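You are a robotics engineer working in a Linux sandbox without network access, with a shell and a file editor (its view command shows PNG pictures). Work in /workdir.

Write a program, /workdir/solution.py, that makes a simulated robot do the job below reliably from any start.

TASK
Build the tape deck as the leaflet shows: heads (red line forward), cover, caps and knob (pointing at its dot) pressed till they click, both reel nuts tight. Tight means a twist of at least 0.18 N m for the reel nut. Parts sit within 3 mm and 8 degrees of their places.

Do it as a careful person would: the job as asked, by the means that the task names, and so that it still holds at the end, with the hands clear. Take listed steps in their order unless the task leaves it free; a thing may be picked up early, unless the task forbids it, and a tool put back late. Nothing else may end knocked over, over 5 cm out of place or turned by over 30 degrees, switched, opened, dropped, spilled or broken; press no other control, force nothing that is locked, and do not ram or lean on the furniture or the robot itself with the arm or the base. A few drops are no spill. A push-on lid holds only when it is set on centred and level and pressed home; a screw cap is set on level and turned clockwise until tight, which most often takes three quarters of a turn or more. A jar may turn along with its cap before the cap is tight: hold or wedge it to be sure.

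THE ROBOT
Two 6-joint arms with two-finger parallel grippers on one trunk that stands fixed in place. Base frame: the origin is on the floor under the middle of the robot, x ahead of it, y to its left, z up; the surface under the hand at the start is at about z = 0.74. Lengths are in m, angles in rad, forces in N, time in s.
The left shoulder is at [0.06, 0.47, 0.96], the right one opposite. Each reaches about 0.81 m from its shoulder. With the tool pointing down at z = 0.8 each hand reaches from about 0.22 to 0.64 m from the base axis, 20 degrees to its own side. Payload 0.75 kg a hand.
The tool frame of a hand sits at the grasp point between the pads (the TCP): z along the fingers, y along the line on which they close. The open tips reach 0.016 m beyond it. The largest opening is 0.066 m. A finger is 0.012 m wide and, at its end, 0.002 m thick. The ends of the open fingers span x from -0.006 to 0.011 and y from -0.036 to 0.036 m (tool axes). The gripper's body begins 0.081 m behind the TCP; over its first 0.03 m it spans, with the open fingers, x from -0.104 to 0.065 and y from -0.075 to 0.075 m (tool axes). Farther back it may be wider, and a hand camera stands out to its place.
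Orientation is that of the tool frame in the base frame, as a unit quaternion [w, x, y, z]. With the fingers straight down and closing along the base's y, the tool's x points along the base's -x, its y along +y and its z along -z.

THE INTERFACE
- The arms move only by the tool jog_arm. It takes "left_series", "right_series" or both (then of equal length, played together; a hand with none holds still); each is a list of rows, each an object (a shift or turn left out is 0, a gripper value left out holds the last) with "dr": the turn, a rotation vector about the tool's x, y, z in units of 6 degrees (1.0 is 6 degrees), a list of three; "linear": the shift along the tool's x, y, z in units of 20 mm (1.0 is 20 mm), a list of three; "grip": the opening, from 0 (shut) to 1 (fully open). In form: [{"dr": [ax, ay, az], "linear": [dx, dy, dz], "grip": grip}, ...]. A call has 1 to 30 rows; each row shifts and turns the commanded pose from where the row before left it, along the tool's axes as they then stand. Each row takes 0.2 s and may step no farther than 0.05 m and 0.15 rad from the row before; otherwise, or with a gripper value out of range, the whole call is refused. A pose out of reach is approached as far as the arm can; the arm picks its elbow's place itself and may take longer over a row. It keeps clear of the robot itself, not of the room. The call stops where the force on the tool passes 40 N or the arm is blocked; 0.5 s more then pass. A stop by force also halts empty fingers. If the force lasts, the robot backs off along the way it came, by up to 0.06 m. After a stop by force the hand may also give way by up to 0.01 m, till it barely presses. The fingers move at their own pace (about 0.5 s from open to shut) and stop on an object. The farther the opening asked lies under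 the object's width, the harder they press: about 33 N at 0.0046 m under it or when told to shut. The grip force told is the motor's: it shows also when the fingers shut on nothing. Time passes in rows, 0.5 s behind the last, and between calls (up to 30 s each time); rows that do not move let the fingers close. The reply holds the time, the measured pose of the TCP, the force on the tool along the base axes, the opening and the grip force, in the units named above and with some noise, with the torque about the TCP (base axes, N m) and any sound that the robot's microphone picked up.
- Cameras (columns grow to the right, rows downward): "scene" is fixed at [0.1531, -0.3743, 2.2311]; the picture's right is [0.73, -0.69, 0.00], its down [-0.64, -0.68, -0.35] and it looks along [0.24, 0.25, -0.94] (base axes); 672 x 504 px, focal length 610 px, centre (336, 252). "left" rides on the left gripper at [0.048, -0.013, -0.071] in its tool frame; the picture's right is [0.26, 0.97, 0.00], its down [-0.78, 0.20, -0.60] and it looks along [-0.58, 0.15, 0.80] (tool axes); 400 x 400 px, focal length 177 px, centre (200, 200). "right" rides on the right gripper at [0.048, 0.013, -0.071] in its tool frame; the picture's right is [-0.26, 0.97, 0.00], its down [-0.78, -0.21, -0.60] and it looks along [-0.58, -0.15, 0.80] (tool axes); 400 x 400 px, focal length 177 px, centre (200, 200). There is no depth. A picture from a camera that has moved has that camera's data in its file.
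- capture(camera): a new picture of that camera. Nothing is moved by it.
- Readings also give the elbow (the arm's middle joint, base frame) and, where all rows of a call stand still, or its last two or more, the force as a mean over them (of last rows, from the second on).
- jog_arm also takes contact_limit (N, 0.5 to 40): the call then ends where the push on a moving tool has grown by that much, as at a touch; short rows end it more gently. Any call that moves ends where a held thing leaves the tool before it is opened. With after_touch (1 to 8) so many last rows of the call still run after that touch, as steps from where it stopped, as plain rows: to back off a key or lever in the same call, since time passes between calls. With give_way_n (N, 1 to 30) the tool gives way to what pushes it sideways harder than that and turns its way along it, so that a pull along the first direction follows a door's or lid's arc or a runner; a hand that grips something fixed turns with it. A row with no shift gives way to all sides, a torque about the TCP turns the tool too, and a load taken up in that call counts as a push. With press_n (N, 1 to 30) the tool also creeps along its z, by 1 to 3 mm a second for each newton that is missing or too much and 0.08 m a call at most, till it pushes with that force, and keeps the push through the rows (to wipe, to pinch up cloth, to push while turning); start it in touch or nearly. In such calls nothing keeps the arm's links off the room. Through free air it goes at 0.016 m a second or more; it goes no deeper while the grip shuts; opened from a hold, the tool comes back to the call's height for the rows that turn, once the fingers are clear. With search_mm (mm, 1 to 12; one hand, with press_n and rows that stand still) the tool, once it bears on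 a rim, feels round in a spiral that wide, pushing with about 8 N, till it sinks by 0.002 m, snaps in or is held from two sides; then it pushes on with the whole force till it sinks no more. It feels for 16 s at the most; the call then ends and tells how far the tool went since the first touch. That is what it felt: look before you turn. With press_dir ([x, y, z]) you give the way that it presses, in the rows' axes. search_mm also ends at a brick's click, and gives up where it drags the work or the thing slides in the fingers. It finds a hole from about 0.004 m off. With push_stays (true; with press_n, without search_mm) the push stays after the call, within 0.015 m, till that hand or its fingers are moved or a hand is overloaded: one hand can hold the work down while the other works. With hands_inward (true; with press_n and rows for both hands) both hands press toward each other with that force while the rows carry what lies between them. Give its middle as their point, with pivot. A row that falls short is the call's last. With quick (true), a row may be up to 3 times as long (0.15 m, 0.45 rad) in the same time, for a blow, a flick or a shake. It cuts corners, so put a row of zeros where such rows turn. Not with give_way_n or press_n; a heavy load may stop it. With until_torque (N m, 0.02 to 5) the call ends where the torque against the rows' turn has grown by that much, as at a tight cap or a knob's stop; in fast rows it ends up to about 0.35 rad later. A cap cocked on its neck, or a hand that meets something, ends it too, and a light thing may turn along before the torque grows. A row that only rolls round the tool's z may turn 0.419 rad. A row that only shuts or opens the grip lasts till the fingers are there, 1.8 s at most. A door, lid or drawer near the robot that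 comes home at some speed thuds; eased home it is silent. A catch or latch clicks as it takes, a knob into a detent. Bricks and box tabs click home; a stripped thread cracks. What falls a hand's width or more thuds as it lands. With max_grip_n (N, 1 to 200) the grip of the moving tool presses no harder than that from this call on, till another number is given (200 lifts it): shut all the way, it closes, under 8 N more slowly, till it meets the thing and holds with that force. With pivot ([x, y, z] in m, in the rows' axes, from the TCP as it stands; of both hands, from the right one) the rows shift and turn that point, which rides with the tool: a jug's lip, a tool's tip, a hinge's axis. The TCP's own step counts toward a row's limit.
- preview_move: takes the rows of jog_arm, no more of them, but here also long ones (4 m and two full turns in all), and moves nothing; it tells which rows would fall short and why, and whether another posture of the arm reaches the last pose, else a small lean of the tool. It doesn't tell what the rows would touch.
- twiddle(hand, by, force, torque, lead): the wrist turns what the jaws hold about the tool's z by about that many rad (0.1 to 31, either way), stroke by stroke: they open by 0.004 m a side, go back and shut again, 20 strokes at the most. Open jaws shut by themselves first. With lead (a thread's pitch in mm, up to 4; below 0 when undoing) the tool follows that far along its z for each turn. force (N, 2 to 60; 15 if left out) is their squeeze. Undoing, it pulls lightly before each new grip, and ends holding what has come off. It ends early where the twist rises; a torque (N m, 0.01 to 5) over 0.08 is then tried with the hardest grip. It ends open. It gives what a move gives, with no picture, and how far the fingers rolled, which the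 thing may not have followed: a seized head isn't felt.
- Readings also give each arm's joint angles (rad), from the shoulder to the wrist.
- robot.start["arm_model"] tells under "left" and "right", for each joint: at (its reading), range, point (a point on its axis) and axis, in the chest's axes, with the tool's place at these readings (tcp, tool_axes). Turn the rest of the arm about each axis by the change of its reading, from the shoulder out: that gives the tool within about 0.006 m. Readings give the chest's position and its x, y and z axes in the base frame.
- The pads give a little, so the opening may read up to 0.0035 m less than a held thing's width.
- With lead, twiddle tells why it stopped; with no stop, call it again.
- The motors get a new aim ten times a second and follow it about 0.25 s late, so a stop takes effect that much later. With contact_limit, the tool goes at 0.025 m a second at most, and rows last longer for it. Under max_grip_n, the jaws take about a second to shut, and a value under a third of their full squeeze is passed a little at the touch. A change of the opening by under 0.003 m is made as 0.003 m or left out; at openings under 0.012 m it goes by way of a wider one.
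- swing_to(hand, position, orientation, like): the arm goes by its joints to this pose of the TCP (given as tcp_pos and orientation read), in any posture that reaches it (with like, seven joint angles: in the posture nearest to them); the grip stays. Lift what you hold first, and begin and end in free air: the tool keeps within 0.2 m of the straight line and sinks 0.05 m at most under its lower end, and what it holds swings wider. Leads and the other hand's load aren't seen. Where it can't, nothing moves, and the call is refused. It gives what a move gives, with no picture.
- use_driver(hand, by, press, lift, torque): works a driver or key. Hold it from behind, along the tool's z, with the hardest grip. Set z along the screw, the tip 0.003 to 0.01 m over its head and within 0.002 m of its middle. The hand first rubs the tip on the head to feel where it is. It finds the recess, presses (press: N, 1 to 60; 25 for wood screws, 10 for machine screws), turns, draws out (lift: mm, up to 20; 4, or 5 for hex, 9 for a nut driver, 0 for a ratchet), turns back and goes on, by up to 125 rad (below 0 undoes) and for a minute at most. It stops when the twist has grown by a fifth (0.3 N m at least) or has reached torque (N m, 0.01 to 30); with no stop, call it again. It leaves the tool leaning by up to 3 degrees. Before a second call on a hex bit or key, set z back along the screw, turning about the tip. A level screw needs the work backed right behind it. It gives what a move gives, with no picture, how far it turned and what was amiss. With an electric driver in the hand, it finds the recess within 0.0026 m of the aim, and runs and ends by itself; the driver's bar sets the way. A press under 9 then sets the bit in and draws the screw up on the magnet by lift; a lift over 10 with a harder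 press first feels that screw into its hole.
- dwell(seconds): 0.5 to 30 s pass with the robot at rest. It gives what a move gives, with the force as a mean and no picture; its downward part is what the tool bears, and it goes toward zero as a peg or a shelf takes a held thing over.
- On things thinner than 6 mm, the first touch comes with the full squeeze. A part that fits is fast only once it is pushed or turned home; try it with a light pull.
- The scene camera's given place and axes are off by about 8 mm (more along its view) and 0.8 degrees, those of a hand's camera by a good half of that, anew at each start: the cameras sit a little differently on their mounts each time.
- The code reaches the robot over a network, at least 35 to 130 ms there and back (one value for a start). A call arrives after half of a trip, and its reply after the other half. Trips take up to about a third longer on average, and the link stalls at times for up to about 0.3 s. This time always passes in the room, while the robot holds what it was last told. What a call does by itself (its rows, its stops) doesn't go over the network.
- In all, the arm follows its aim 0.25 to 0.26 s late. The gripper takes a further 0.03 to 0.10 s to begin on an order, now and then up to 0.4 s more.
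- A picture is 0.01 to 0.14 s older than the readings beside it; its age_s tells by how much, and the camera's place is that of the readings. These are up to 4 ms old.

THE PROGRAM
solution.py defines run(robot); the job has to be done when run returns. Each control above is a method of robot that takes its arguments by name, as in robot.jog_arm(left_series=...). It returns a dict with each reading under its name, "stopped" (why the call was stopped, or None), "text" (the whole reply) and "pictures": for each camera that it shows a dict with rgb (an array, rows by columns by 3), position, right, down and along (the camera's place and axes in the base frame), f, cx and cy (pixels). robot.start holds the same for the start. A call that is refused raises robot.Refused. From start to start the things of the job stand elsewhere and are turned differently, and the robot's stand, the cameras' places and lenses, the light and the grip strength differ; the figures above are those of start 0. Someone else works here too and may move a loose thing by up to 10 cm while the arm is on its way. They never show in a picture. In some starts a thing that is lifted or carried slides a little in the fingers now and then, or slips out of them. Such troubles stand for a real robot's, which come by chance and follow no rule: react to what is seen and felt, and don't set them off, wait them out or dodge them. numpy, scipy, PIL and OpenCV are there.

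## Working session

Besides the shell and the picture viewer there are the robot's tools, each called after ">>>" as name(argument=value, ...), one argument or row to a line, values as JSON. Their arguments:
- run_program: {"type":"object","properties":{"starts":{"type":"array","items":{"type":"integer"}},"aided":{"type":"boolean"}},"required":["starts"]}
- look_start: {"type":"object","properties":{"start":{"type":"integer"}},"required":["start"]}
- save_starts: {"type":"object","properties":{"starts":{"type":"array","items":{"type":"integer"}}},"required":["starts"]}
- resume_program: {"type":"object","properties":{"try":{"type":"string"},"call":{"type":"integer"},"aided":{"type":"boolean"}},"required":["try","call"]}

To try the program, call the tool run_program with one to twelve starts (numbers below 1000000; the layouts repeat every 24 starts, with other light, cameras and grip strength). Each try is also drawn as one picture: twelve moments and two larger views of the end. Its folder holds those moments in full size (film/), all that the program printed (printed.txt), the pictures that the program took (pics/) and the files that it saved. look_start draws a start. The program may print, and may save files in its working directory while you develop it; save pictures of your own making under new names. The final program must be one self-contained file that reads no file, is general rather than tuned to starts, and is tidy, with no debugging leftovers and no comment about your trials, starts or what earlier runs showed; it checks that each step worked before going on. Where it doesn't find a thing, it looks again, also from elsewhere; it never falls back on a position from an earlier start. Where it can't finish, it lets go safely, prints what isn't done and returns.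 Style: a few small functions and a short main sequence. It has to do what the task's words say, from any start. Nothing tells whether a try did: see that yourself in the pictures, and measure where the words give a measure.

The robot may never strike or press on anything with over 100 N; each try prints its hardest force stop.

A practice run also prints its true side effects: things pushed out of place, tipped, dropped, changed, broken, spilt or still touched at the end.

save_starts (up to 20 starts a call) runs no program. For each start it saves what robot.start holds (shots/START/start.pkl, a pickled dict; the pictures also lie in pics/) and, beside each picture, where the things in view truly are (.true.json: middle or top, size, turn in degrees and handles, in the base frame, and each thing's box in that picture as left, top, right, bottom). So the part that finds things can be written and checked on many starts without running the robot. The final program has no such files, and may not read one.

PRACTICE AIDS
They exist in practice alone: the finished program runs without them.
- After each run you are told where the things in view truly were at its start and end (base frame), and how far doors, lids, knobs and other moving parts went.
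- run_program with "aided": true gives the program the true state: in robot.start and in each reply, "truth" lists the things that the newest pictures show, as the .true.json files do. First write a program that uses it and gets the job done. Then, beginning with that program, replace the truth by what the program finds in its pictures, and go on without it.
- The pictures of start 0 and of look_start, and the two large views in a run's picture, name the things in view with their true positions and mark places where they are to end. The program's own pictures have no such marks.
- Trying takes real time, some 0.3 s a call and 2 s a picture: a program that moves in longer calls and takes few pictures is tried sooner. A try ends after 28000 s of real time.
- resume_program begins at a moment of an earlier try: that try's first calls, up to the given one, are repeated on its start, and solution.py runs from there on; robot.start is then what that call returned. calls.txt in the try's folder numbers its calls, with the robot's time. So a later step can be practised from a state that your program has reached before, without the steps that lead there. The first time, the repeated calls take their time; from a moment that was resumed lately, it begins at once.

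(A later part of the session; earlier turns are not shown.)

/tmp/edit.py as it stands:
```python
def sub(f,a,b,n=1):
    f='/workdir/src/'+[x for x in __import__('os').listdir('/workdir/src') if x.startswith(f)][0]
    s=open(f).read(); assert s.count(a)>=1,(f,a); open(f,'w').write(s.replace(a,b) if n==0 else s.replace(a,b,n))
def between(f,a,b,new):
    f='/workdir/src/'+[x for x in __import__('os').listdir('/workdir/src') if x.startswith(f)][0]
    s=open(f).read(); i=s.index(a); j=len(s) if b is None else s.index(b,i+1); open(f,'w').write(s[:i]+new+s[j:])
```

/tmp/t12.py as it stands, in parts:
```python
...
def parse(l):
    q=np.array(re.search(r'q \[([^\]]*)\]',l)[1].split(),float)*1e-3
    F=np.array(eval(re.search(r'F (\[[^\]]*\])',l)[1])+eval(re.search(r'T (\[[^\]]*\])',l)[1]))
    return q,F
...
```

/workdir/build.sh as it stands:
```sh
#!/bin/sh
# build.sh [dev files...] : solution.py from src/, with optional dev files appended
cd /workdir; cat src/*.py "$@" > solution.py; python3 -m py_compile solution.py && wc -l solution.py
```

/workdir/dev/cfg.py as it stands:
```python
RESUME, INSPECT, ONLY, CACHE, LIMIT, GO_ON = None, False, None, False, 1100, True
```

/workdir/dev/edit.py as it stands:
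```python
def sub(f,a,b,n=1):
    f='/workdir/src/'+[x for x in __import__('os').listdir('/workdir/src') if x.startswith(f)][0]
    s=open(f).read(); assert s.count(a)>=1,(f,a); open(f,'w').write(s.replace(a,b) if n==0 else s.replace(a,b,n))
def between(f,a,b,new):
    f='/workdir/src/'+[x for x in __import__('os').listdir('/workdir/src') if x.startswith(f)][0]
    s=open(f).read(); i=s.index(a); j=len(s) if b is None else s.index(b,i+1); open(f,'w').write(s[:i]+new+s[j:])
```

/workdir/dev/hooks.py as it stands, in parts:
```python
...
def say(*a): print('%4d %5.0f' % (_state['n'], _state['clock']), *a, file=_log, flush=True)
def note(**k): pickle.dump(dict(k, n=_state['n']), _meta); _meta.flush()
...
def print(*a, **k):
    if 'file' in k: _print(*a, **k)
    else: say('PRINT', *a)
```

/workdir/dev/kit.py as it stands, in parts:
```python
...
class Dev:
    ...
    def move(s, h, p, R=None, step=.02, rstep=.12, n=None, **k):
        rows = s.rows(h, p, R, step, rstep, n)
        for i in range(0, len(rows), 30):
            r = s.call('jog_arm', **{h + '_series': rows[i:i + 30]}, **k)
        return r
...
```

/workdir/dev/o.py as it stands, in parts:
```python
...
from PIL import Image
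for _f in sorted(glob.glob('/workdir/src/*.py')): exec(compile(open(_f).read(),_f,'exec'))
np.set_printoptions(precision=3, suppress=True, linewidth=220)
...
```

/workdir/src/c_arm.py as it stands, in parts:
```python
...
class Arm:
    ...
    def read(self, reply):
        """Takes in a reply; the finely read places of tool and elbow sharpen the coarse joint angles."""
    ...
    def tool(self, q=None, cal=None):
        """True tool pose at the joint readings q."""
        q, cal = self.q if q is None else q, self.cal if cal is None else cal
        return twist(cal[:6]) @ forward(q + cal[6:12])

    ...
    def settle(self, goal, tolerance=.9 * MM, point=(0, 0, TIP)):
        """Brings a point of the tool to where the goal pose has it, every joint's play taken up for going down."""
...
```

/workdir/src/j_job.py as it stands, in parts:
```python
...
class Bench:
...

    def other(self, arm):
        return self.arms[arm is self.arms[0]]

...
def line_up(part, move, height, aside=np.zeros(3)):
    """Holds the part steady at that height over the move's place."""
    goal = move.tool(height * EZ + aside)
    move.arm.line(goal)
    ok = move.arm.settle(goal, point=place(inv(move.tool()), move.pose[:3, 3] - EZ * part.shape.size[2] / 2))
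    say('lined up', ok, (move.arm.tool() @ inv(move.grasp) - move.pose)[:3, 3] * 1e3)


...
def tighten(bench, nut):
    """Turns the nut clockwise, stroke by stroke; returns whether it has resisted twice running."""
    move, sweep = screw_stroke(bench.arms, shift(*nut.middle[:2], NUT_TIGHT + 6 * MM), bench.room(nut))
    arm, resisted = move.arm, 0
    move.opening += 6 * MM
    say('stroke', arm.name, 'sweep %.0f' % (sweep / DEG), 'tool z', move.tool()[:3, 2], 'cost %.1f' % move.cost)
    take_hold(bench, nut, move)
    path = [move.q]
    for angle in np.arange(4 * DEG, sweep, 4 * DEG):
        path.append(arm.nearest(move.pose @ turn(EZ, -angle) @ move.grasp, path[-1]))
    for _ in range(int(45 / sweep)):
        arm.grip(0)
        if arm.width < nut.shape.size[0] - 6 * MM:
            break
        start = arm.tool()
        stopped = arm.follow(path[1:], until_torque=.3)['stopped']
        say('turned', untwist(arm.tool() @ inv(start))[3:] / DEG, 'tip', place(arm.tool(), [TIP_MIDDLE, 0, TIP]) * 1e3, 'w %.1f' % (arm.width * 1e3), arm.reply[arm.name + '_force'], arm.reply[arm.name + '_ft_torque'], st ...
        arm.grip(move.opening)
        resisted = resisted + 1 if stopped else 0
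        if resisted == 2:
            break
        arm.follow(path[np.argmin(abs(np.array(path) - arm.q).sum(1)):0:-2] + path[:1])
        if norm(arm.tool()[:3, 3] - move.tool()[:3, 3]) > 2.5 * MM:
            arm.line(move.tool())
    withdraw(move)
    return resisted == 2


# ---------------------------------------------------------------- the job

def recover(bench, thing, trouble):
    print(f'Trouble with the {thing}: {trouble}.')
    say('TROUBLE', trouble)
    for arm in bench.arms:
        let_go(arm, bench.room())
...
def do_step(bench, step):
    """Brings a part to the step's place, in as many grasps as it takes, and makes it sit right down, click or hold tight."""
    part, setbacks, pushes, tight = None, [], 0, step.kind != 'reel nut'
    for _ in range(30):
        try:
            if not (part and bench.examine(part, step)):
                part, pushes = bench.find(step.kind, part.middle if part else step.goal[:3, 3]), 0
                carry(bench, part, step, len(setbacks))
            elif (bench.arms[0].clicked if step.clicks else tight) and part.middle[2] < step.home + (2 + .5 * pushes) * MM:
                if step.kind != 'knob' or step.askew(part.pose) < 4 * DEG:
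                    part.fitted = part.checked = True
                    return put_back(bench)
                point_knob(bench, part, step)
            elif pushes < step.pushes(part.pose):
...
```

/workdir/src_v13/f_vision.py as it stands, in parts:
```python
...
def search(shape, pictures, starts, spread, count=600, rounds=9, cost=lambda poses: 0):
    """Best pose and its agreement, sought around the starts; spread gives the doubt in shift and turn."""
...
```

```bash
cd /workdir && sed -n 290,315p src/j_job.py; cat dev/hooks.py; cat src/a_base.py src/b_room.py
```

```text
PECKS = np.r_[[[0, 0, 0]], circle(1.5, 5), circle(3, 8)] * MM


def thread_on(nut, move, step):
    """Sets the nut on the spindle's end, first well off centre, then round the middle till it sinks lower or is held fast."""
    arm, move.pose[2, 3], heights = move.arm, step.goal[2, 3], []
    for aside in np.r_[[7 * MM * unit(move.tool()[:3, 1] * [1, 1, 0])], PECKS]:
        line_up(nut, move, 7 * MM, aside)
        arm.press(5, 6)
        heights.append(offset_of(move)[2])
        say('pecked', aside * 1e3, (arm.tool() @ inv(move.grasp) - move.pose)[:3, 3] * 1e3, arm.reply[arm.name + '_force'])
        if heights[-1] < max(heights) - 1.25 * MM:
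            return leave(nut, move, step)
        arm.rise(12 * MM, contact_limit=10)
        say('pulled', '%.1f' % ((offset_of(move)[2] - heights[-1]) * 1e3), arm.reply[arm.name + '_force'], arm.reply['stopped'] and 'stopped')
        if offset_of(move)[2] < heights[-1] + 2.5 * MM:
            return leave(nut, move, step)
    raise Trouble('it does not take the thread')


def watch(bench, reel, move):
    """Where the other arm sees the lower mouth of the held reel's bore."""
    holder, watcher = move.arm, bench.other(move.arm)
    expected, room = holder.tool() @ inv(move.grasp), bench.room(reel, holder.outlines())
    outward, pictures = np.arctan2(*(expected[:3, 3] - watcher.cal[:3])[1::-1]), []


# ==== development hooks
import pickle, time, sys, glob, os, traceback
np.set_printoptions(precision=2, suppress=True, linewidth=220)
_log = open('dev.txt', 'w'); _calls = open('jog.txt', 'w'); _meta = open('meta.pkl', 'wb'); _state = dict(n=0, clock=0, truth=None)
def say(*a): print('%4d %5.0f' % (_state['n'], _state['clock']), *a, file=_log, flush=True)
def note(**k): pickle.dump(dict(k, n=_state['n']), _meta); _meta.flush()
class Proxy:
    def __init__(self, robot): self.robot, self.start, self.Refused = robot, robot.start, robot.Refused
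    def __getattr__(self, name):
        def call(**k):
            if _state['clock'] > _state.get('limit', 1e9): raise TimeoutError('dev time limit')
            r = getattr(self.robot, name)(**k); _state['n'] += 1; _state['clock'] = r.get('clock', _state['clock']); _state['truth'] = r.get('truth'); return r
        return call
_snap = Arm.snap
def _snap2(self):
    p = _snap(self); p.n = _state['n']
    note(pic=True, arm=self.name, q=p.q, width=p.width, f=p.focal, cal=self.cal, mount=self.nominal_mount, white=getattr(self, 'white', None), by=sys._getframe(1).f_code.co_name + '<' + sys._getframe(2).f_code.co_name, truth=_state['truth'])
    return p
Arm.snap = _snap2
_jog = Arm.jog
def _jog2(self, rows, **o):
    try: r = _jog(self, rows, **o)
    except Trouble: _logjog(self, self.reply, rows, o); raise
    _logjog(self, r, rows, o); return r
def _logjog(self, r, rows, o):
    o = {k: v for k, v in o.items() if k not in ('press_dir', 'pivot')}
    print(_state['n'], r['clock'], self.name[0], sys._getframe(2).f_code.co_name, len(rows), o or '', r['stopped'] or '', 'q', np.round(self.q * 1e3).astype(int), 'tip', place(self.tool(), [TIP_MIDDLE, 0, TIP]) * 1e3, 'w %.1f' % (self.width * 1e3), 'F', r[self.name + '_force'], 'T', r[self.name + '_ft_torque'], 'G', r[self.name + '_grip_force'],
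          '|', ' / '.join(l for l in r['text'].split('\n') if not l.startswith(('left_', 'right_', 'chest', 'clock'))), file=_calls, flush=True)
Arm.jog = _jog2
def _signature(rgb): return cv2.resize(np.float32(rgb), (32, 24), interpolation=cv2.INTER_AREA)
def save(job, name):
    pickle.dump(dict(sig=_state.get('sig'), n=_state['n'], arms=[{k: v for k, v in a.__dict__.items() if k in ('cal', 'doubt', 'nominal_mount', 'white', 'lag', 'opening', 'load', 'q', 'width')} for a in job.arms],
                     parts=[{k: v for k, v in p.__dict__.items() if k != 'shape'} for p in job.parts]), open(name, 'wb'))
def load(job, D, moving=False):
    for a, d in zip(job.arms, D['arms']): a.__dict__.update({k: v for k, v in d.items() if moving or k in ('cal', 'doubt', 'nominal_mount', 'white')})
    job.parts = []
    for d in D['parts']: p = Part(d['kind'], d['pose'], d['score']); p.__dict__.update(d); job.parts.append(p)
def begin(robot):
    """A job after its survey, from an earlier run of this start if there is one."""
    sig = _signature(robot.start['pictures']['scene']['rgb']); job = Bench(Proxy(robot))
    for f in sorted(glob.glob('/workdir/runs/*/inspected.pkl'))[::-1] * CACHE + sorted(glob.glob('/workdir/runs/*/stock.pkl'))[::-1] * CACHE:
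        g = os.path.dirname(f) + '/pics/000_scene.png'
        if os.path.exists(g) and abs(_signature(cv2.imread(g)[..., ::-1]) - sig).mean() < .7:
            D = pickle.load(open(f, 'rb'))
            load(job, D); say('loaded', f); _state['start'] = int(f.split('start')[-1].split('/')[0])
            for a in job.arms: a.park(job.room())
            return job
    job.survey(); save(job, 'stock.pkl'); return job
_print = print
def print(*a, **k):
    if 'file' in k: _print(*a, **k)
    else: say('PRINT', *a)
"""Builds the tape deck with two arms, guided by their hand cameras.

All places are kept in the deck's frame: origin in the middle of its top plate, x to the back, y to the left, z up.
"""
import re
from contextlib import suppress
from itertools import product

import cv2
import numpy as np
from numpy.linalg import inv, norm
from scipy.ndimage import gaussian_filter1d
from scipy.spatial.transform import Rotation

cv2.setNumThreads(1)
MM, DEG = 1e-3, np.pi / 180
EX, EY, EZ = np.eye(3)
RANDOM = np.random.default_rng(0)


class Trouble(Exception):
    """Something did not work out and may be tried again."""


class Unreachable(Trouble):
    """Neither hand can get at a thing."""


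class Failure(Exception):
    """The job cannot go on."""


# ---------------------------------------------------------------- poses

def frame(R=np.eye(3), p=(0, 0, 0)):
    """Pose matrix (or a stack of them) from rotation and position."""
    R, p = np.asarray(R), np.asarray(p)
    M = np.zeros(np.broadcast_shapes(R.shape[:-2], p.shape[:-1]) + (4, 4))
    M[..., :3, :3], M[..., :3, 3], M[..., 3, 3] = R, p, 1
    return M


def turn(axis, angle):
    """Pose (or a stack of them) turned about a unit axis."""
    K, a = np.cross(np.eye(3), axis), np.asarray(angle, float)[..., None, None]
    return frame(np.eye(3) + np.sin(a) * K + (1 - np.cos(a)) * (K @ K))


def shift(x=0., y=0., z=0.):
    return frame(p=np.stack(np.broadcast_arrays(x, y, z), -1))


def twist(x):
    """Pose from a shift and a rotation vector."""
    return frame(cv2.Rodrigues(np.array(x[3:6], float))[0], x[:3])


def untwist(M):
    return np.r_[M[:3, 3], Rotation.from_matrix(M[:3, :3]).as_rotvec()]


def place(M, points):
    return np.asarray(points) @ np.swapaxes(M[..., :3, :3], -1, -2) + (M[..., None, :3, 3] if M.ndim > 2 else M[:3, 3])


def unit(v):
    return v / (norm(v, axis=-1, keepdims=True) + 1e-12)


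def angle_between(a, b):
    return np.arccos(np.clip((unit(a) * unit(b)).sum(-1), -1, 1))


def ramp(x, zero, one):
    return np.clip((x - zero) / (one - zero), 0, 1)


def grid(*axes):
    """All combinations of the axes' values, one flat array for each axis."""
    return [g.ravel() for g in np.meshgrid(*axes, indexing='ij')]


def slopes(function, x, step=1e-5):
    """Value and Jacobian of a vector function."""
    y = function(x)
    return y, np.stack([(function(x + d) - y) / step for d in np.eye(len(x)) * step], -1)


# ---------------------------------------------------------------- kinematics (shoulder frame, right arm's signs)

ELBOW, FOREARM, HAND = np.array([.0595, 0, .3]), .3, .2
LOW = np.array([-1.6, -1.7, .25, -2.97, -1.65, -2.97])
HIGH = np.array([1.6, 1.17, 2.85, 2.97, 1.65, 2.97])


def links(q):
    """Poses of elbow and tool."""
    q = np.moveaxis(q, -1, 0)
    elbow = turn(EZ, q[0]) @ turn(EY, q[1]) @ frame(p=ELBOW)
    wrist = elbow @ turn(EY, q[2]) @ shift(z=FOREARM)
    return elbow, wrist @ turn(EZ, q[3]) @ turn(EY, q[4]) @ turn(EZ, q[5]) @ shift(z=HAND)


def strain(q):
    """Cost of a posture: a stretched elbow, a straight wrist or a joint near its limit."""
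    cost = (2 * ramp(q[..., 2], .8, .3) + 2 * ramp(abs(q[..., 4]), .35, .1)
            + ramp(np.minimum(q - LOW, HIGH - q).min(-1), .2, 0))
    return np.nan_to_num(cost, nan=np.inf)


def forward(q):
    return links(q)[1]


def inverse(M):
    """Joint angles for both wrist postures, shape (..., 2, 6); NaN where out of reach."""
    w = M[..., :3, 3] - HAND * M[..., :3, 2]
    upper, bend = norm(ELBOW), np.arctan2(ELBOW[0], ELBOW[2])
    cos = ((w * w).sum(-1) - upper ** 2 - FOREARM ** 2) / (2 * upper * FOREARM)
    e = np.arccos(np.where(abs(cos) <= 1, cos, np.nan))
    q1, q3 = np.arctan2(w[..., 1], w[..., 0]), e + bend
    q2 = (np.arctan2(norm(w[..., :2], axis=-1), w[..., 2]) - bend
          - np.arctan2(FOREARM * np.sin(e), upper + FOREARM * np.cos(e)))
    W = turn(EY, -q2 - q3) @ turn(EZ, -q1) @ M
    return np.stack([np.stack([q1, q2, q3, np.arctan2(s * W[..., 1, 2], s * W[..., 0, 2]),
                               s * np.arccos(np.clip(W[..., 2, 2], -1, 1)),
                               np.arctan2(s * W[..., 2, 1], -s * W[..., 2, 0])], -1) for s in (1, -1)], -2)


# ---------------------------------------------------------------- the deck, the gripper and room to move

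PLATE = np.array([134.6, 161.7]) * MM
TABLE, TABLE_EDGE = -74.5 * MM, -235 * MM
GUIDE_POSTS, PINCH_POST, CAPSTAN = [(-40, 138), (-40, -138)], (-92, -94), (-69, -94)
SPINDLES, KNOB_SHAFT, SOCKETS = [(58, 80), (58, -80)], (-103, 124.5), [(-68, 49), (-68, 12), (-68, -25)]
OPEN, TIP, TIP_MIDDLE = 66 * MM, 15.5 * MM, 3 * MM
PLATFORM = np.array([.11, -.13])    # front and top of the robot's platform, from a shoulder


def box_points(xs, ys, zs, step=1000):
    """Points on the faces of a box given in mm."""
    axes = [np.linspace(a, b, int(np.ceil((b - a) / s)) + 1) for (a, b), s in zip((xs, ys, zs), np.broadcast_to(step, 3))]
    P = np.stack(grid(*axes), -1)
    return P[((P == P.min(0)) | (P == P.max(0))).any(1)] * MM


def finger_points(width):
    """Points on both fingers at an opening, shape (2, n, 3)."""
    z = np.array([15.5, 12, 8, 3, -3, -10, -18, -27, -37, -50, -64])
    back = np.minimum(15.5 - z, 67)
    low, high, inner, outer = -2 - .38 * back, 8 + .3 * back, .08 * back, 2 + .39 * back
    P = np.concatenate([np.c_[low + a * (high - low), width / 2 / MM + y, z] for a in (0, .3, .7, 1) for y in (inner, outer)])
    return np.stack([P, P * [1, -1, 1]]) * MM


BODY = np.concatenate([box_points((-18, 18), (-75, 75), (-100, -76), (18, 14, 24)),
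                       box_points((40, 65), (-28, 28), (-100, -80), (13, 14, 20)),
                       box_points((-35, 25), (-25, 25), (-220, -110), (60, 25, 28)),
                       place(shift(-.106, 0, -.099) @ turn(EY, 25 * DEG), box_points((0, 66), (-25, 25), (-25, 0), (17, 13, 25)))])
HULL = np.r_[BODY[::3], box_points((-35, 25), (-25, 25), (-230, -220)), finger_points(OPEN)[:, [11, 18, 20, 77, 84, 86]].reshape(-1, 3)]


def clear_of_self(tools):
    """Whether the gripper keeps off the arm's own column and platform, for tool poses in the shoulder's frame."""
    x, y, z = np.moveaxis(place(tools, HULL), -1, 0)
    column = x ** 2 + y ** 2 + np.maximum(z + .03, 0) ** 2
    platform = np.maximum(x - PLATFORM[0], 0) ** 2 + np.maximum(z - PLATFORM[1], 0) ** 2
    return ((column > .11 ** 2) & (platform > .014 ** 2)).all(-1)


class Room:
    """Height maps of all that the gripper must keep off."""
    CELL, HALF = 1.5 * MM, np.array([.6, .85])

    def __init__(self, solids, roofs=(), edge=TABLE_EDGE):
        """Solids are point sets, taken as their outlines from above at their greatest height; roofs have room below."""
        self.roofs, self.edge, heights = roofs, edge, np.full(np.int32(2 * self.HALF / self.CELL), TABLE, np.float32)
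        for points in sorted(solids, key=lambda P: P[:, 2].max()):
            outline = cv2.convexHull(np.int32(((points[:, :2] + self.HALF) / self.CELL)[:, ::-1] * 16 - 8))
            cv2.fillConvexPoly(heights, outline, float(points[:, 2].max()), cv2.LINE_8, 4)
        self.maps = {k: cv2.dilate(heights, np.ones((2 * k + 1,) * 2)) for k in (0, 1, 2, 6)}

    def above(self, points, margin):
        """Height of points over what lies within a margin of so many cells."""
        x, y, z = (np.float32(points[..., k]) for k in range(3))
        heights = self.maps[margin]
        i, j = (np.clip(np.int32((a + np.float32(half)) / self.CELL), 0, n - 1) for a, half, n in zip((x, y), self.HALF, heights.shape))
        free = z - heights.take(i * heights.shape[1] + j)
        for (a, b, level), radius, half in self.roofs:
            under = (x - a) ** 2 + (y - b) ** 2 < (radius + margin * self.CELL) ** 2
            free[under] = np.minimum(free[under], abs(z[under] - level) - half)
        return free

    def fingers(self, tools, width, margin=1):
        return self.above(place(tools, finger_points(width).reshape(-1, 3)), margin).min(-1)

    def body(self, tools, margin=2):
        return self.above(place(tools, BODY), margin).min(-1)

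    def clearance(self, tools, width, load=None):
        """Least height of the gripper (and of the points it carries) over things, for each tool pose."""
        free = np.minimum(self.fingers(tools, width), self.body(tools))
        return free if load is None else np.minimum(free, self.above(place(tools, load), 1).min(-1))


def block(xs, ys, top):
    return box_points(xs, ys, (top - 1, top))


def disc(x, y, radius, top):
    a = np.arange(16) * np.pi / 8
    return np.c_[x + radius * np.cos(a), y + radius * np.sin(a), np.full(16, top)] * MM


DECK = ([block((-135, 135), (-170, 170), 0), block((-88, -48), (-46, 70), 10), disc(*CAPSTAN, 4, 25),
         disc(*KNOB_SHAFT, 3, 12)] + [disc(*p, 3, 33) for p in GUIDE_POSTS + [PINCH_POST]]
        + [disc(*p, 4, 37) for p in SPINDLES])
```

```bash
cd /workdir && cat src/c_arm.py src/d_calib.py
```

```text
# ---------------------------------------------------------------- an arm with its camera

PLAY = np.array([4, 9, 4, 2.5, 2.5, 2]) * MM        # how far each joint trails its aim by friction, rad
SLACK = np.array([15, 32, 15, 12, 12, 10]) * MM     # a step back that surely reverses each joint
SAG = np.array([0, 8.5, 0, 0, 0, 0]) * MM
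STIFFNESS = np.array([150, 270, 350, 80, 100, 50])  # N m per rad
TRAVEL_COST = np.array([1, 1, 1, .5, .5, .35])


def rows_between(A, B):
    """Rows of jog_arm that lead from pose A to pose B."""
    x = untwist(inv(A) @ B)
    n = int(max(norm(x[:3]) / .047, norm(x[3:]) / .145)) + 1
    return [{'linear': (twist(-x * i / n)[:3, :3] @ x[:3] / n / .02).tolist(), 'dr': (x[3:] / n / (6 * DEG)).tolist()}
            for i in range(n)]


class Arm:
    """Moves one arm. Its calibration holds base pose (6), joint offsets (6) and camera mounting (6)."""

    def __init__(self, robot, name, heard):
        """Both arms note in heard what snaps in or pops out."""
        self.robot, self.name, self.side = robot, name, 1 if name == 'right' else -1
        self.signs = np.array([self.side, 1, 1, self.side, 1, self.side])
        self.shoulder = np.array([.06, -.47 * self.side, .96])
        self.lag, self.opening, self.load, self.heard = np.zeros(6), OPEN, None, heard
        self.read(robot.start)
        picture = robot.start['pictures'][name]
        axes = Rotation.from_matrix(np.array([picture[k] for k in ('right', 'down', 'along')]).T).as_matrix()
        self.nominal_mount = inv(forward(self.q)) @ frame(axes, picture['position'] - self.shoulder)
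        self.guess_deck(np.array([.49, -.11, .812]))

    def guess_deck(self, middle):
        """Starts the calibration afresh, with the deck about there in the robot's frame."""
        self.cal = np.r_[self.shoulder - middle, np.zeros(15)]
        self.doubt = np.diag(np.r_[.05, .05, .01, .003, .003, .05, 1e-4, [.05] * 5, [.005] * 3, [.008] * 3] ** 2)

    def read(self, reply):
        """Takes in a reply; the finely read places of tool and elbow sharpen the coarse joint angles."""
        self.reply, get = reply, lambda key: np.array(reply[f'{self.name}_{key}'])
        tool = frame(Rotation.from_quat(np.roll(get('orientation'), -1)).as_matrix(), get('tcp_pos') - self.shoulder)
        coarse = np.delete(get('joint angles'), 2) * self.signs

        def misfit(q):
            elbow, M = links(q)
            return np.r_[untwist(inv(tool) @ M) * [8, 8, 8, .7, .7, .7], q - coarse,
                         8 * (elbow[:3, 3] + self.shoulder - get('elbow'))]
        error, J = slopes(misfit, coarse)
        self.q = coarse - np.linalg.lstsq(J, error, rcond=None)[0]
        self.width, self.force = float(get('gripper_width')), get('force')
        return reply

    def tool(self, q=None, cal=None):
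        """True tool pose at the joint readings q."""
        q, cal = self.q if q is None else q, self.cal if cal is None else cal
        return twist(cal[:6]) @ forward(q + cal[6:12])

    def mount(self, cal=None):
        return self.nominal_mount @ twist((self.cal if cal is None else cal)[12:])

    def outlines(self):
        """Point sets that stand for this arm and its load in a Room."""
        elbow, wrist = place(twist(self.cal[:6]) @ links(self.q)[0], [0, 0, 0]), place(self.tool(), -HAND * EZ)
        forearm = np.concatenate([joint + circle(.06) + .05 * EZ for joint in (elbow, wrist)])
        return [forearm, place(self.tool(), HULL), place(self.tool(), self.load)]

    def solve(self, tools):
        """Joint readings, shape (..., 2, 6), that put the tool there; NaN beyond reach or limits."""
        q = inverse(inv(twist(self.cal[:6])) @ tools) - self.cal[6:12]
        q[~((q > LOW) & (q < HIGH)).all(-1)] = np.nan
        near = np.isfinite(q[..., 0]) & (tools[..., None, 0, 3] < self.cal[0] + .36)
        q[near] = np.where(clear_of_self(forward(q[near]))[:, None], q[near], np.nan)
        return q

    def nearest(self, tool, q=None):
        """The joint readings for a tool pose that lie next to q."""
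        q = self.q if q is None else q
        options = inverse(inv(twist(self.cal[:6])) @ tool) - self.cal[6:12]
        options = q + (options - q + np.pi) % (2 * np.pi) - np.pi
        best = options[np.argmin(np.nan_to_num(abs(options - q).sum(1), nan=99))]
        if not ((best > LOW - .07) & (best < HIGH + .05)).all():
            raise Trouble('a pose is out of reach')
        return best

    def jog(self, rows, **options):
        """Plays rows; it is trouble if the held part is lost, or if the hand meets something while it is not meant to press."""
        for i in range(0, len(rows), 30):
            reply = self.read(self.robot.jog_arm(**{self.name + '_series': rows[i:i + 30]}, **options))
            stopped = reply['stopped'] or ''
            self.heard += re.findall(r'\b(snap|pop)\b', reply['text'])
            if stopped or 'press_n' in options:
                self.lag = SAG
            if self.load is not None and (self.width < .4 * self.opening or 'left the tool' in stopped):
                self.load = None
                raise Trouble('it has slipped out of the fingers')
            if ('passed its limit' in stopped or 'blocked' in stopped) and not {'press_n', 'contact_limit'} & set(options):
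                raise Trouble(f'the {self.name} hand has met something')
            if stopped:
                break
        return self.reply

    @property
    def clicked(self):
        return self.heard[-1:] == ['snap']

    def follow(self, path, **options):
        """Leads the joints through a path, aiming ahead of it by their friction."""
        rows, last, aim = [], self.q, forward(self.q + self.lag - SAG)
        for q in path:
            self.lag = np.clip(self.lag + 12 * np.sign(q - last) * np.maximum(abs(q - last) - 1e-3, 0), -PLAY, PLAY)
            last, before, aim = q, aim, forward(q + self.lag - SAG)
            rows += rows_between(before, aim)
        return self.jog(rows + [{}], **options)

    def line(self, goal, step=.02, **options):
        """Moves the tool straight to a pose."""
        start, path = self.tool(), [self.q]
        x = untwist(inv(start) @ goal)
        n = int(max(norm(x[:3]) / step, norm(x[3:]) / .12)) + 1
        for i in range(1, n + 1):
            path.append(self.nearest(start @ twist(x * i / n), path[-1]))
        return self.follow(path[1:], **options)

    def rise(self, height, **options):
        return self.line(shift(z=height) @ self.tool(), **options)

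    def settle(self, goal, tolerance=.9 * MM, point=(0, 0, TIP)):
        """Brings a point of the tool to where the goal pose has it, every joint's play taken up for going down."""
        target = self.nearest(goal)
        sinking = self.nearest(shift(z=-2 * MM) @ goal) - target
        way = np.where(sinking > 0, 1, -1)
        for attempt in range(11):
            miss = place(goal, point) - place(self.tool(), point)
            if attempt and norm(miss * [1, 1, .5]) < tolerance * max(1, attempt / 3.5):
                return True
            share = 1 if attempt == 0 or norm(miss) > 3 * MM else .6
            before = self.q + self.lag - SAG
            self.lag = way * PLAY
            aim = self.q + share * (target - self.q) + self.lag - SAG
            poses = forward(np.array([before] + [aim - way * SLACK * k for k in (1, 1, .3, 0)]))
            self.jog([row for A, B in zip(poses, poses[1:]) for row in rows_between(A, B)] + [{}])
        return False

    def press(self, force, rows=2, way=-EZ, **options):
        """Pushes with a force, then takes the push off again."""
        if not self.jog([{}] * rows, press_n=force, press_dir=(way @ self.tool()[:3, :3]).tolist(), **options)['stopped']:
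            self.ease_off(way)

    def ease_off(self, way=-EZ):
        """A stop at the slightest touch draws the arm's aim back to where the tool is."""
        self.jog([{'linear': (.4 * way @ self.tool()[:3, :3]).tolist()}], contact_limit=.5)

    def bear_down(self, force):
        """Pushes hard on what the hand touches; the aim leans so that the soft joints add no push to the side."""
        J = slopes(lambda q: self.tool(q)[:3, 3], self.q)[1]
        way = unit(-J / STIFFNESS @ J[2])
        self.press(min(-force * way[2], 30), 14, way)

    def pull(self, goal, force):
        """Aims so that the tool, held back at the goal, pulls with about that force; tells what it feels and how far it trails."""
        aim = self.nearest(goal) + force @ slopes(lambda q: self.tool(q)[:3, 3], self.q)[1] / STIFFNESS
        self.jog(rows_between(forward(self.q + self.lag - SAG), forward(aim - SAG)) + [{}])
        self.lag = aim - self.q
        return self.force, norm((self.tool(aim) - self.tool())[:3, 3])

    def route(self, goal, room):
        """A joint path to the goal, arched as much as it takes to clear the room."""
        t = np.linspace(0, 1, 60)[:, None]
        plain = [-size * np.eye(6)[joint] for size in (0, .06, .12, .2, .3, .45, .6) for joint in (1, 2)]
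        wild = np.linspace(.1, 1, 400)[:, None] * RANDOM.normal([0, -.5, -.3, 0, 0, 0], [.3, .4, .6, .5, .7, .5], (400, 6))
        for arch in [*plain, *wild]:
            path = self.q + t * (goal - self.q) + arch * np.minimum(1, 5 * np.minimum(t, 1 - t))
            path[:, 2] = np.maximum(path[:, 2], min(self.q[2], goal[2], .5))
            free = room.clearance(self.tool(path), self.opening, self.load)
            wanted = np.minimum(.03, np.minimum(free[0] + t[:, 0] * .15, free[-1] + (1 - t[:, 0]) * .15) - .004)
            within = (path > np.minimum(LOW, self.q) - .08) & (path < np.maximum(HIGH, self.q) + .06)
            if (free > wanted).all() and within.all() and clear_of_self(forward(path[10:-10])).all():
                break
        else:
            raise Trouble('no free way')
        tools = forward(path)
        size = np.max([norm(np.diff(tools[:, :3, 3], axis=0), axis=1) / .04, abs(np.diff(path, axis=0)).max(1) / .2,
                       norm(np.diff(tools[:, :3, :3], axis=0), axis=(1, 2)) / .19], 0)
        gone = np.r_[0, np.cumsum(size + 1e-9)]
        marks = np.linspace(0, gone[-1], int(gone[-1]) + 2)[1:]
        return np.stack([np.interp(marks, gone, joint) for joint in path.T], 1)

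    def travel(self, goal, room):
        for attempt in range(4):
            self.follow(self.route(goal, room))
            if abs(self.q - goal).max() < .08:
                return
        raise Trouble(f'the {self.name} arm does not get where it should')

    def park(self, room):
        goal = np.r_[-.25 * self.side, -.75, 1.9, self.q[3:]]
        if abs(self.q - goal).max() > .1:
            self.travel(goal, room)

    def grip(self, width, **options):
        self.opening, self.load = min(width, OPEN), None
        if abs(self.width - self.opening) > MM:
            self.jog([{'grip': self.opening / OPEN}], **options)

    def aim_camera(self, target, distance, room, direction=-EZ, heading=None):
        """Joint readings that show the target above the fingertips, seen as nearly along direction as may be."""
        azimuth, slant, roll, extra = grid(np.arange(16) * np.pi / 8, np.arange(0, 61, 10) * DEG, np.arange(18) * np.pi / 9, [0, .04, .1])
        rays = turn(EZ, azimuth) @ turn(EY, np.pi - slant) @ turn(EZ, roll)
        tools = frame(p=target) @ rays @ shift(z=-distance - extra) @ turn(EX, -.25) @ inv(self.mount())
        q = self.solve(tools)
        beam = np.stack(grid([-.012, 0, .012], [-.012, 0, .012], np.arange(-.15, -.03, .008)), -1)
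        beams = place(frame(p=target) @ rays[::54], beam).reshape(-1, 9, len(beam) // 9, 3)
        hidden = ((room.above(beams, 0) < 0) | (beams[..., ::2] < self.cal[:3:2] + PLATFORM + .01).all(-1)).any(2).mean(1)
        cost = 6 * angle_between(rays[:, :3, 2], direction) + 30 * extra + 8 * np.repeat(hidden, 54)
        cost = cost[:, None] + .5 * abs(q - self.q) @ TRAVEL_COST + .7 * strain(q)
        if heading is not None:
            cost += 3 * angle_between(-rays[:, :3, 1], np.array([np.cos(heading), np.sin(heading), 0]))[:, None]
        order = np.argsort(cost.ravel())[:np.isfinite(cost).sum()]
        for batch in np.array_split(order, 12):
            free = batch[room.clearance(tools[batch // 2], self.opening) > .025]
            if len(free):
                return q.reshape(-1, 6)[free[0]]
        raise Trouble('no view of that place')

    def snap(self):
        return Picture(self, self.robot.capture(camera=self.name)['pictures'][self.name])


# ---------------------------------------------------------------- pictures and calibration

def sample(image, uv):
    """Bilinear look-up; zero outside the picture."""
    flat = np.float32(uv).reshape(-1, uv.shape[-2], 2)
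    values = cv2.remap(image, flat, None, cv2.INTER_LINEAR)
    return values.reshape(uv.shape[:-1] + image.shape[2:])


class Picture:
    """A hand camera's picture, with the arm's state when it was taken."""

    def __init__(self, arm, data):
        self.arm, self.q, self.width = arm, arm.q.copy(), arm.width
        self.raw, self.focal = np.uint8(data['rgb']), data['f']
        self.centre, self.layers = np.array([data['cx'], data['cy']]) - .5, {}
        self.update()

    @property
    def rgb(self):
        return np.float32(self.raw)

    def update(self):
        """Takes the camera's pose from the arm's calibration, and marks what the fingers leave in view."""
        self.camera = self.arm.tool(self.q) @ self.arm.mount()
        self.view, self.up = inv(self.camera), EZ
        self.free = np.ones(self.raw.shape[:2], np.float32)
        for finger in finger_points(self.width):
            uv = self.pixels(place(inv(self.arm.mount()), finger))
            cv2.fillConvexPoly(self.free, cv2.convexHull(np.int32(np.clip(uv, -3000, 3000))), 0)
        self.free = cv2.erode(self.free, np.ones((5, 5)), borderValue=0)

    def forget_paints(self):
        self.layers = {key: made for key, made in self.layers.items() if key[0] == 'edges'}

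    def from_hand(self):
        """Makes the tool's frame the one in which the picture is used."""
        self.camera, self.view, self.up = self.arm.mount(), inv(self.arm.mount()), self.arm.tool(self.q)[2, :3]
        return self

    def pixels(self, points):
        return points[..., :2] / np.maximum(points[..., 2:], .004) * self.focal + self.centre

    def project(self, points):
        return self.pixels(place(self.view, points))


def strokes(corners, count):
    """Points along the given line pieces, with a second point a little further along each."""
    t = np.linspace(.03, .97, count)[:, None]
    return (np.concatenate([a + t * (b - a) for a, b in corners]),
            np.concatenate([a + t * (b - a) + MM * unit(b - a) for a, b in corners]))


PLATE_CORNERS = np.array([[1, 1, 0], [1, -1, 0], [-1, -1, 0], [-1, 1, 0]]) * np.r_[PLATE, 0]
PLATE_EDGES = strokes(np.stack([PLATE_CORNERS, np.roll(PLATE_CORNERS, -1, 0)], 1), 50)
FINGER_LINES = np.array([[(-13.5, 36.5, -15), (-3.5, 33.7, 12.5)], [(-.5, 33.2, 15.8), (6.5, 33, 15.2)],
                         [(6.8, 38.7, 15.5), (10, 45.3, 0)]]) * MM
FINGER_EDGES = strokes([*FINGER_LINES[:, ::-1], *(FINGER_LINES * [1, -1, 1])], 8)


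def find_steps(picture, image, free, view, edges, reach):
    """Where the image steps from bright to dark across the projected edges (dark lies left of their way)."""
    points = place(view, edges[0])
    uv = picture.pixels(points)
    along = unit(picture.pixels(place(view, edges[1])) - uv)
    normal = along[:, ::-1] * [1, -1]
    s = np.arange(-reach - 2, reach + 2.01, .5)
    probes = uv[:, None] + s[:, None] * normal[:, None]
    profile = np.mean([sample(image, probes + k * along[:, None]) for k in (-1, 0, 1)], 0)
    seen = sample(free, probes) > .99
    step = (profile[:, :-4] - profile[:, 4:]) * seen[:, :-4] * seen[:, 4:]
    strong = step * (profile[:, :-4] > 1.4 * profile[:, 4:]) * np.exp(-.5 * (s[2:-2] / reach) ** 2)
    best = np.clip(strong.argmax(1), 2, step.shape[1] - 3)
    peak = np.take_along_axis(step, best[:, None] + np.arange(-2, 3), 1)
    weight = np.maximum(peak - .5 * peak.max(1, keepdims=True), 1e-9)
    offset = s[best + 2] + .5 * weight @ np.arange(-2, 3) / weight.sum(1)
    seen = seen[:, len(s) // 2 - 4] & seen[:, len(s) // 2 + 4] & (points[:, 2] > .02)
    return seen & (peak[:, 2] > 25) & (strong.max(1) > 10), uv + offset[:, None] * normal, normal, seen


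def edge_evidence(picture, image, free, view_of, edges, cal, reach):
    """Normal equations that a picture's edges give for the calibration, and the share of edges that fit."""
    view = view_of(cal)
    good, found, normal, seen = find_steps(picture, image, free, view, edges, reach)
    error, J = slopes(lambda x: ((picture.pixels(place(twist(x) @ view, edges[0][good])) - found[good])
                                 * normal[good]).sum(1), np.zeros(6))
    scale = max(.5, reach / 4)
    weight = 1 / (scale ** 2 + error ** 2)
    H, g = J.T @ (J * weight[:, None]), J.T @ (weight * error)
    wobble = inv(np.eye(6) + H * np.repeat([.15 * MM, .001], 3) ** 2)
    K = slopes(lambda c: untwist(view_of(c) @ inv(view)), cal)[1]
    return K.T @ wobble @ H @ K, K.T @ wobble @ g, (abs(error) < 1).sum() / max(seen.sum(), 20)


def calibrate(arm, pictures, prior, reaches, with_fingers=False):
    """Fits the arm's calibration to the plate's edges (and the fingers'); returns how well the worst picture fits."""
    mean, information = prior[0], inv(prior[1])
    sources = [(p, p.rgb.min(2), p.free, lambda c, p=p: inv(arm.tool(p.q, c) @ arm.mount(c)), PLATE_EDGES) for p in pictures]
    if with_fingers:
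        brightest = np.max([p.rgb.mean(2) for p in pictures], 0)
        sources.append((pictures[0], brightest, np.ones_like(brightest), lambda c: inv(arm.mount(c)), FINGER_EDGES))
    for reach in reaches:
        H, g, fits = zip(*[edge_evidence(*source, arm.cal, reach) for source in sources])
        arm.doubt = inv(information + sum(H))
        arm.cal = arm.cal - arm.doubt @ (sum(g) + information @ (arm.cal - mean))
    for p in pictures:
        p.update()
    return min(fits)


def spot_deck(picture):
    """Shift of the white plate with its dark head block from where the calibration has it."""
    cell = 5 * MM
    x, y = np.meshgrid(np.arange(-90, 91) * cell, np.arange(-110, 111) * cell, indexing='ij')
    uv = picture.project(np.stack([x, y, 0 * x], -1))
    blue, seen = sample(picture.rgb.min(2), uv), sample(picture.free, uv)
    white = (np.clip(blue / np.percentile(blue[seen > .5], 95), .3, .7) - .5) * seen
    x, y = x[55:-55, 70:-70], y[55:-55, 70:-70]
    pattern = np.where((abs(x) < PLATE[0]) & (abs(y) < PLATE[1]), 1., -1.5)
    pattern[(abs(x + .068) < .02) & (abs(y - .012) < .058)] = -3
    score = cv2.filter2D(np.float32(white), -1, np.float32(pattern), borderType=cv2.BORDER_CONSTANT)
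    return np.r_[(np.unravel_index(score.argmax(), score.shape) - np.array([90, 110])) * cell, 0]


def find_deck(arm, room):
    """Finds the deck from high above; returns the picture and the calibration that was assumed before."""
    for side, ahead in ((0, 0), (0, -.08), (.12, 0), (-.12, 0), (0, .08)):
        middle = arm.shoulder - arm.cal[:3]
        arm.travel(arm.aim_camera(np.array([ahead, side, 0]), .42, room), room)
        picture = arm.snap()
        arm.guess_deck(middle + spot_deck(picture))
        prior = arm.cal, arm.doubt
        if calibrate(arm, [picture], prior, (20, 16, 12, 8, 5, 3, 3)) > .6:
            return picture, prior
        arm.guess_deck(middle)
    raise Trouble('the deck is not to be seen')


def plate_colour(pictures):
    """The white plate's colour relative to its green: the cast of light and camera."""
    points = np.stack(grid(np.linspace(0, .12, 8), np.linspace(-.14, .14, 12), [0]), -1)
    colours = np.concatenate([sample(p.rgb, p.project(points))[sample(p.free, p.project(points)) > .9] for p in pictures])
    return np.median(colours / (colours[:, 1:2] + 1), 0)


def learn_arm(arm, room):
    """Looks at the deck with the wrist in many postures, to learn the arm's errors and where the deck is."""
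    first, prior = find_deck(arm, room)
    pictures = [first]
    outward = np.arctan2(*-arm.cal[1::-1])
    for heading, distance, x in ((2.6, .34, 0), (1.7, .3, -.04), (.8, .26, 0), (0, .3, 0), (-.8, .26, -.04), (-1.7, .3, 0), (-2.6, .24, -.04)):
        target = np.array([x, -.04 * arm.side, 0])
        arm.travel(arm.aim_camera(target, distance, room, heading=outward + heading * arm.side), room)
        pictures.append(arm.snap())
        calibrate(arm, pictures[-1:], (arm.cal, arm.doubt), (20, 12, 6))
        calibrate(arm, pictures, prior, (6, 4, 3))
    if calibrate(arm, pictures, prior, (12, 8, 5, 3, 2, 2), with_fingers=True) < .5:
        raise Trouble(f'the {arm.name} camera does not agree with its arm')
    arm.white = plate_colour(pictures)
    return pictures
```

```bash
cd /workdir && cat > /tmp/e.py <<'EOF'
exec(open('/workdir/dev/edit.py').read())
sub('j_', """    def other(self, arm):""", """    def clock(self):
        return max(arm.reply['clock'] for arm in self.arms)

    def other(self, arm):""")
sub('j_', """    for _ in range(30):
        try:
            if not (part and""", """    deadline = bench.clock() + PATIENCE
    for _ in range(30):
        if bench.clock() > deadline:
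            break
        try:
            if not (part and""")
sub('j_', """# ---------------------------------------------------------------- the job

""", """# ---------------------------------------------------------------- the job

PATIENCE = 1500     # seconds that one part may take


""")
EOF
python3 /tmp/e.py
cat > dev/strip.py <<'EOF'
"""Writes the tidy single file from src/."""
import ast, glob, sys, re
text = ''.join(open(f).read() for f in sorted(glob.glob('/workdir/src/*.py')))
lines = [l for l in text.split('\n') if not l.strip().startswith(('say(', 'note('))]
text = '\n'.join(lines)
for old, new in (('    ok = move.arm.settle(', '    move.arm.settle('), ("        start = arm.tool()\n        stopped =", "        stopped =")):
    assert text.count(old) == 1, old
    text = text.replace(old, new)
assert not re.search(r'\b(say|note)\(', text)
tree = ast.parse(text)
loads = [n.id for n in ast.walk(tree) if isinstance(n, ast.Name) and isinstance(n.ctx, ast.Load)] + [n.attr for n in ast.walk(tree) if isinstance(n, ast.Attribute) and isinstance(n.ctx, ast.Load)]
for f in ast.walk(tree):
    if isinstance(f, (ast.FunctionDef, ast.ClassDef)) and f.name not in loads and not f.name.startswith('__') and f.name != 'run': print('unused def', f.name)
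    if isinstance(f, ast.FunctionDef):
        used = {n.id for n in ast.walk(f) if isinstance(n, ast.Name) and isinstance(n.ctx, ast.Load)}
        for name in {n.id for n in ast.walk(f) if isinstance(n, ast.Name) and isinstance(n.ctx, ast.Store)} | {a.arg for a in f.args.args}:
            if name not in used and name not in ('_', 'self'): print('unused in', f.name, name)
for node in tree.body:
    if isinstance(node, ast.Assign):
        for n in ast.walk(node):
            if isinstance(n, ast.Name) and isinstance(n.ctx, ast.Store) and n.id not in loads: print('unused global', n.id)
    if isinstance(node, (ast.Import, ast.ImportFrom)):
        for a in node.names:
            if (a.asname or a.name) not in loads: print('unused import', a.name)
for n in ast.walk(tree):
    if isinstance(n, ast.Attribute) and isinstance(n.ctx, ast.Store) and n.attr not in loads: print('unused attr', n.attr)
open(sys.argv[1], 'w').write(text)
print(len(lines), 'lines, longest', max(map(len, text.split('\n'))))
EOF
python3 dev/strip.py /tmp/tidy.py; ./build.sh dev/hooks.py dev/cfg.py dev/exp8.py
```

```text
unused in gauge score
unused in travel attempt
2139 lines, longest 143
2266 solution.py
```

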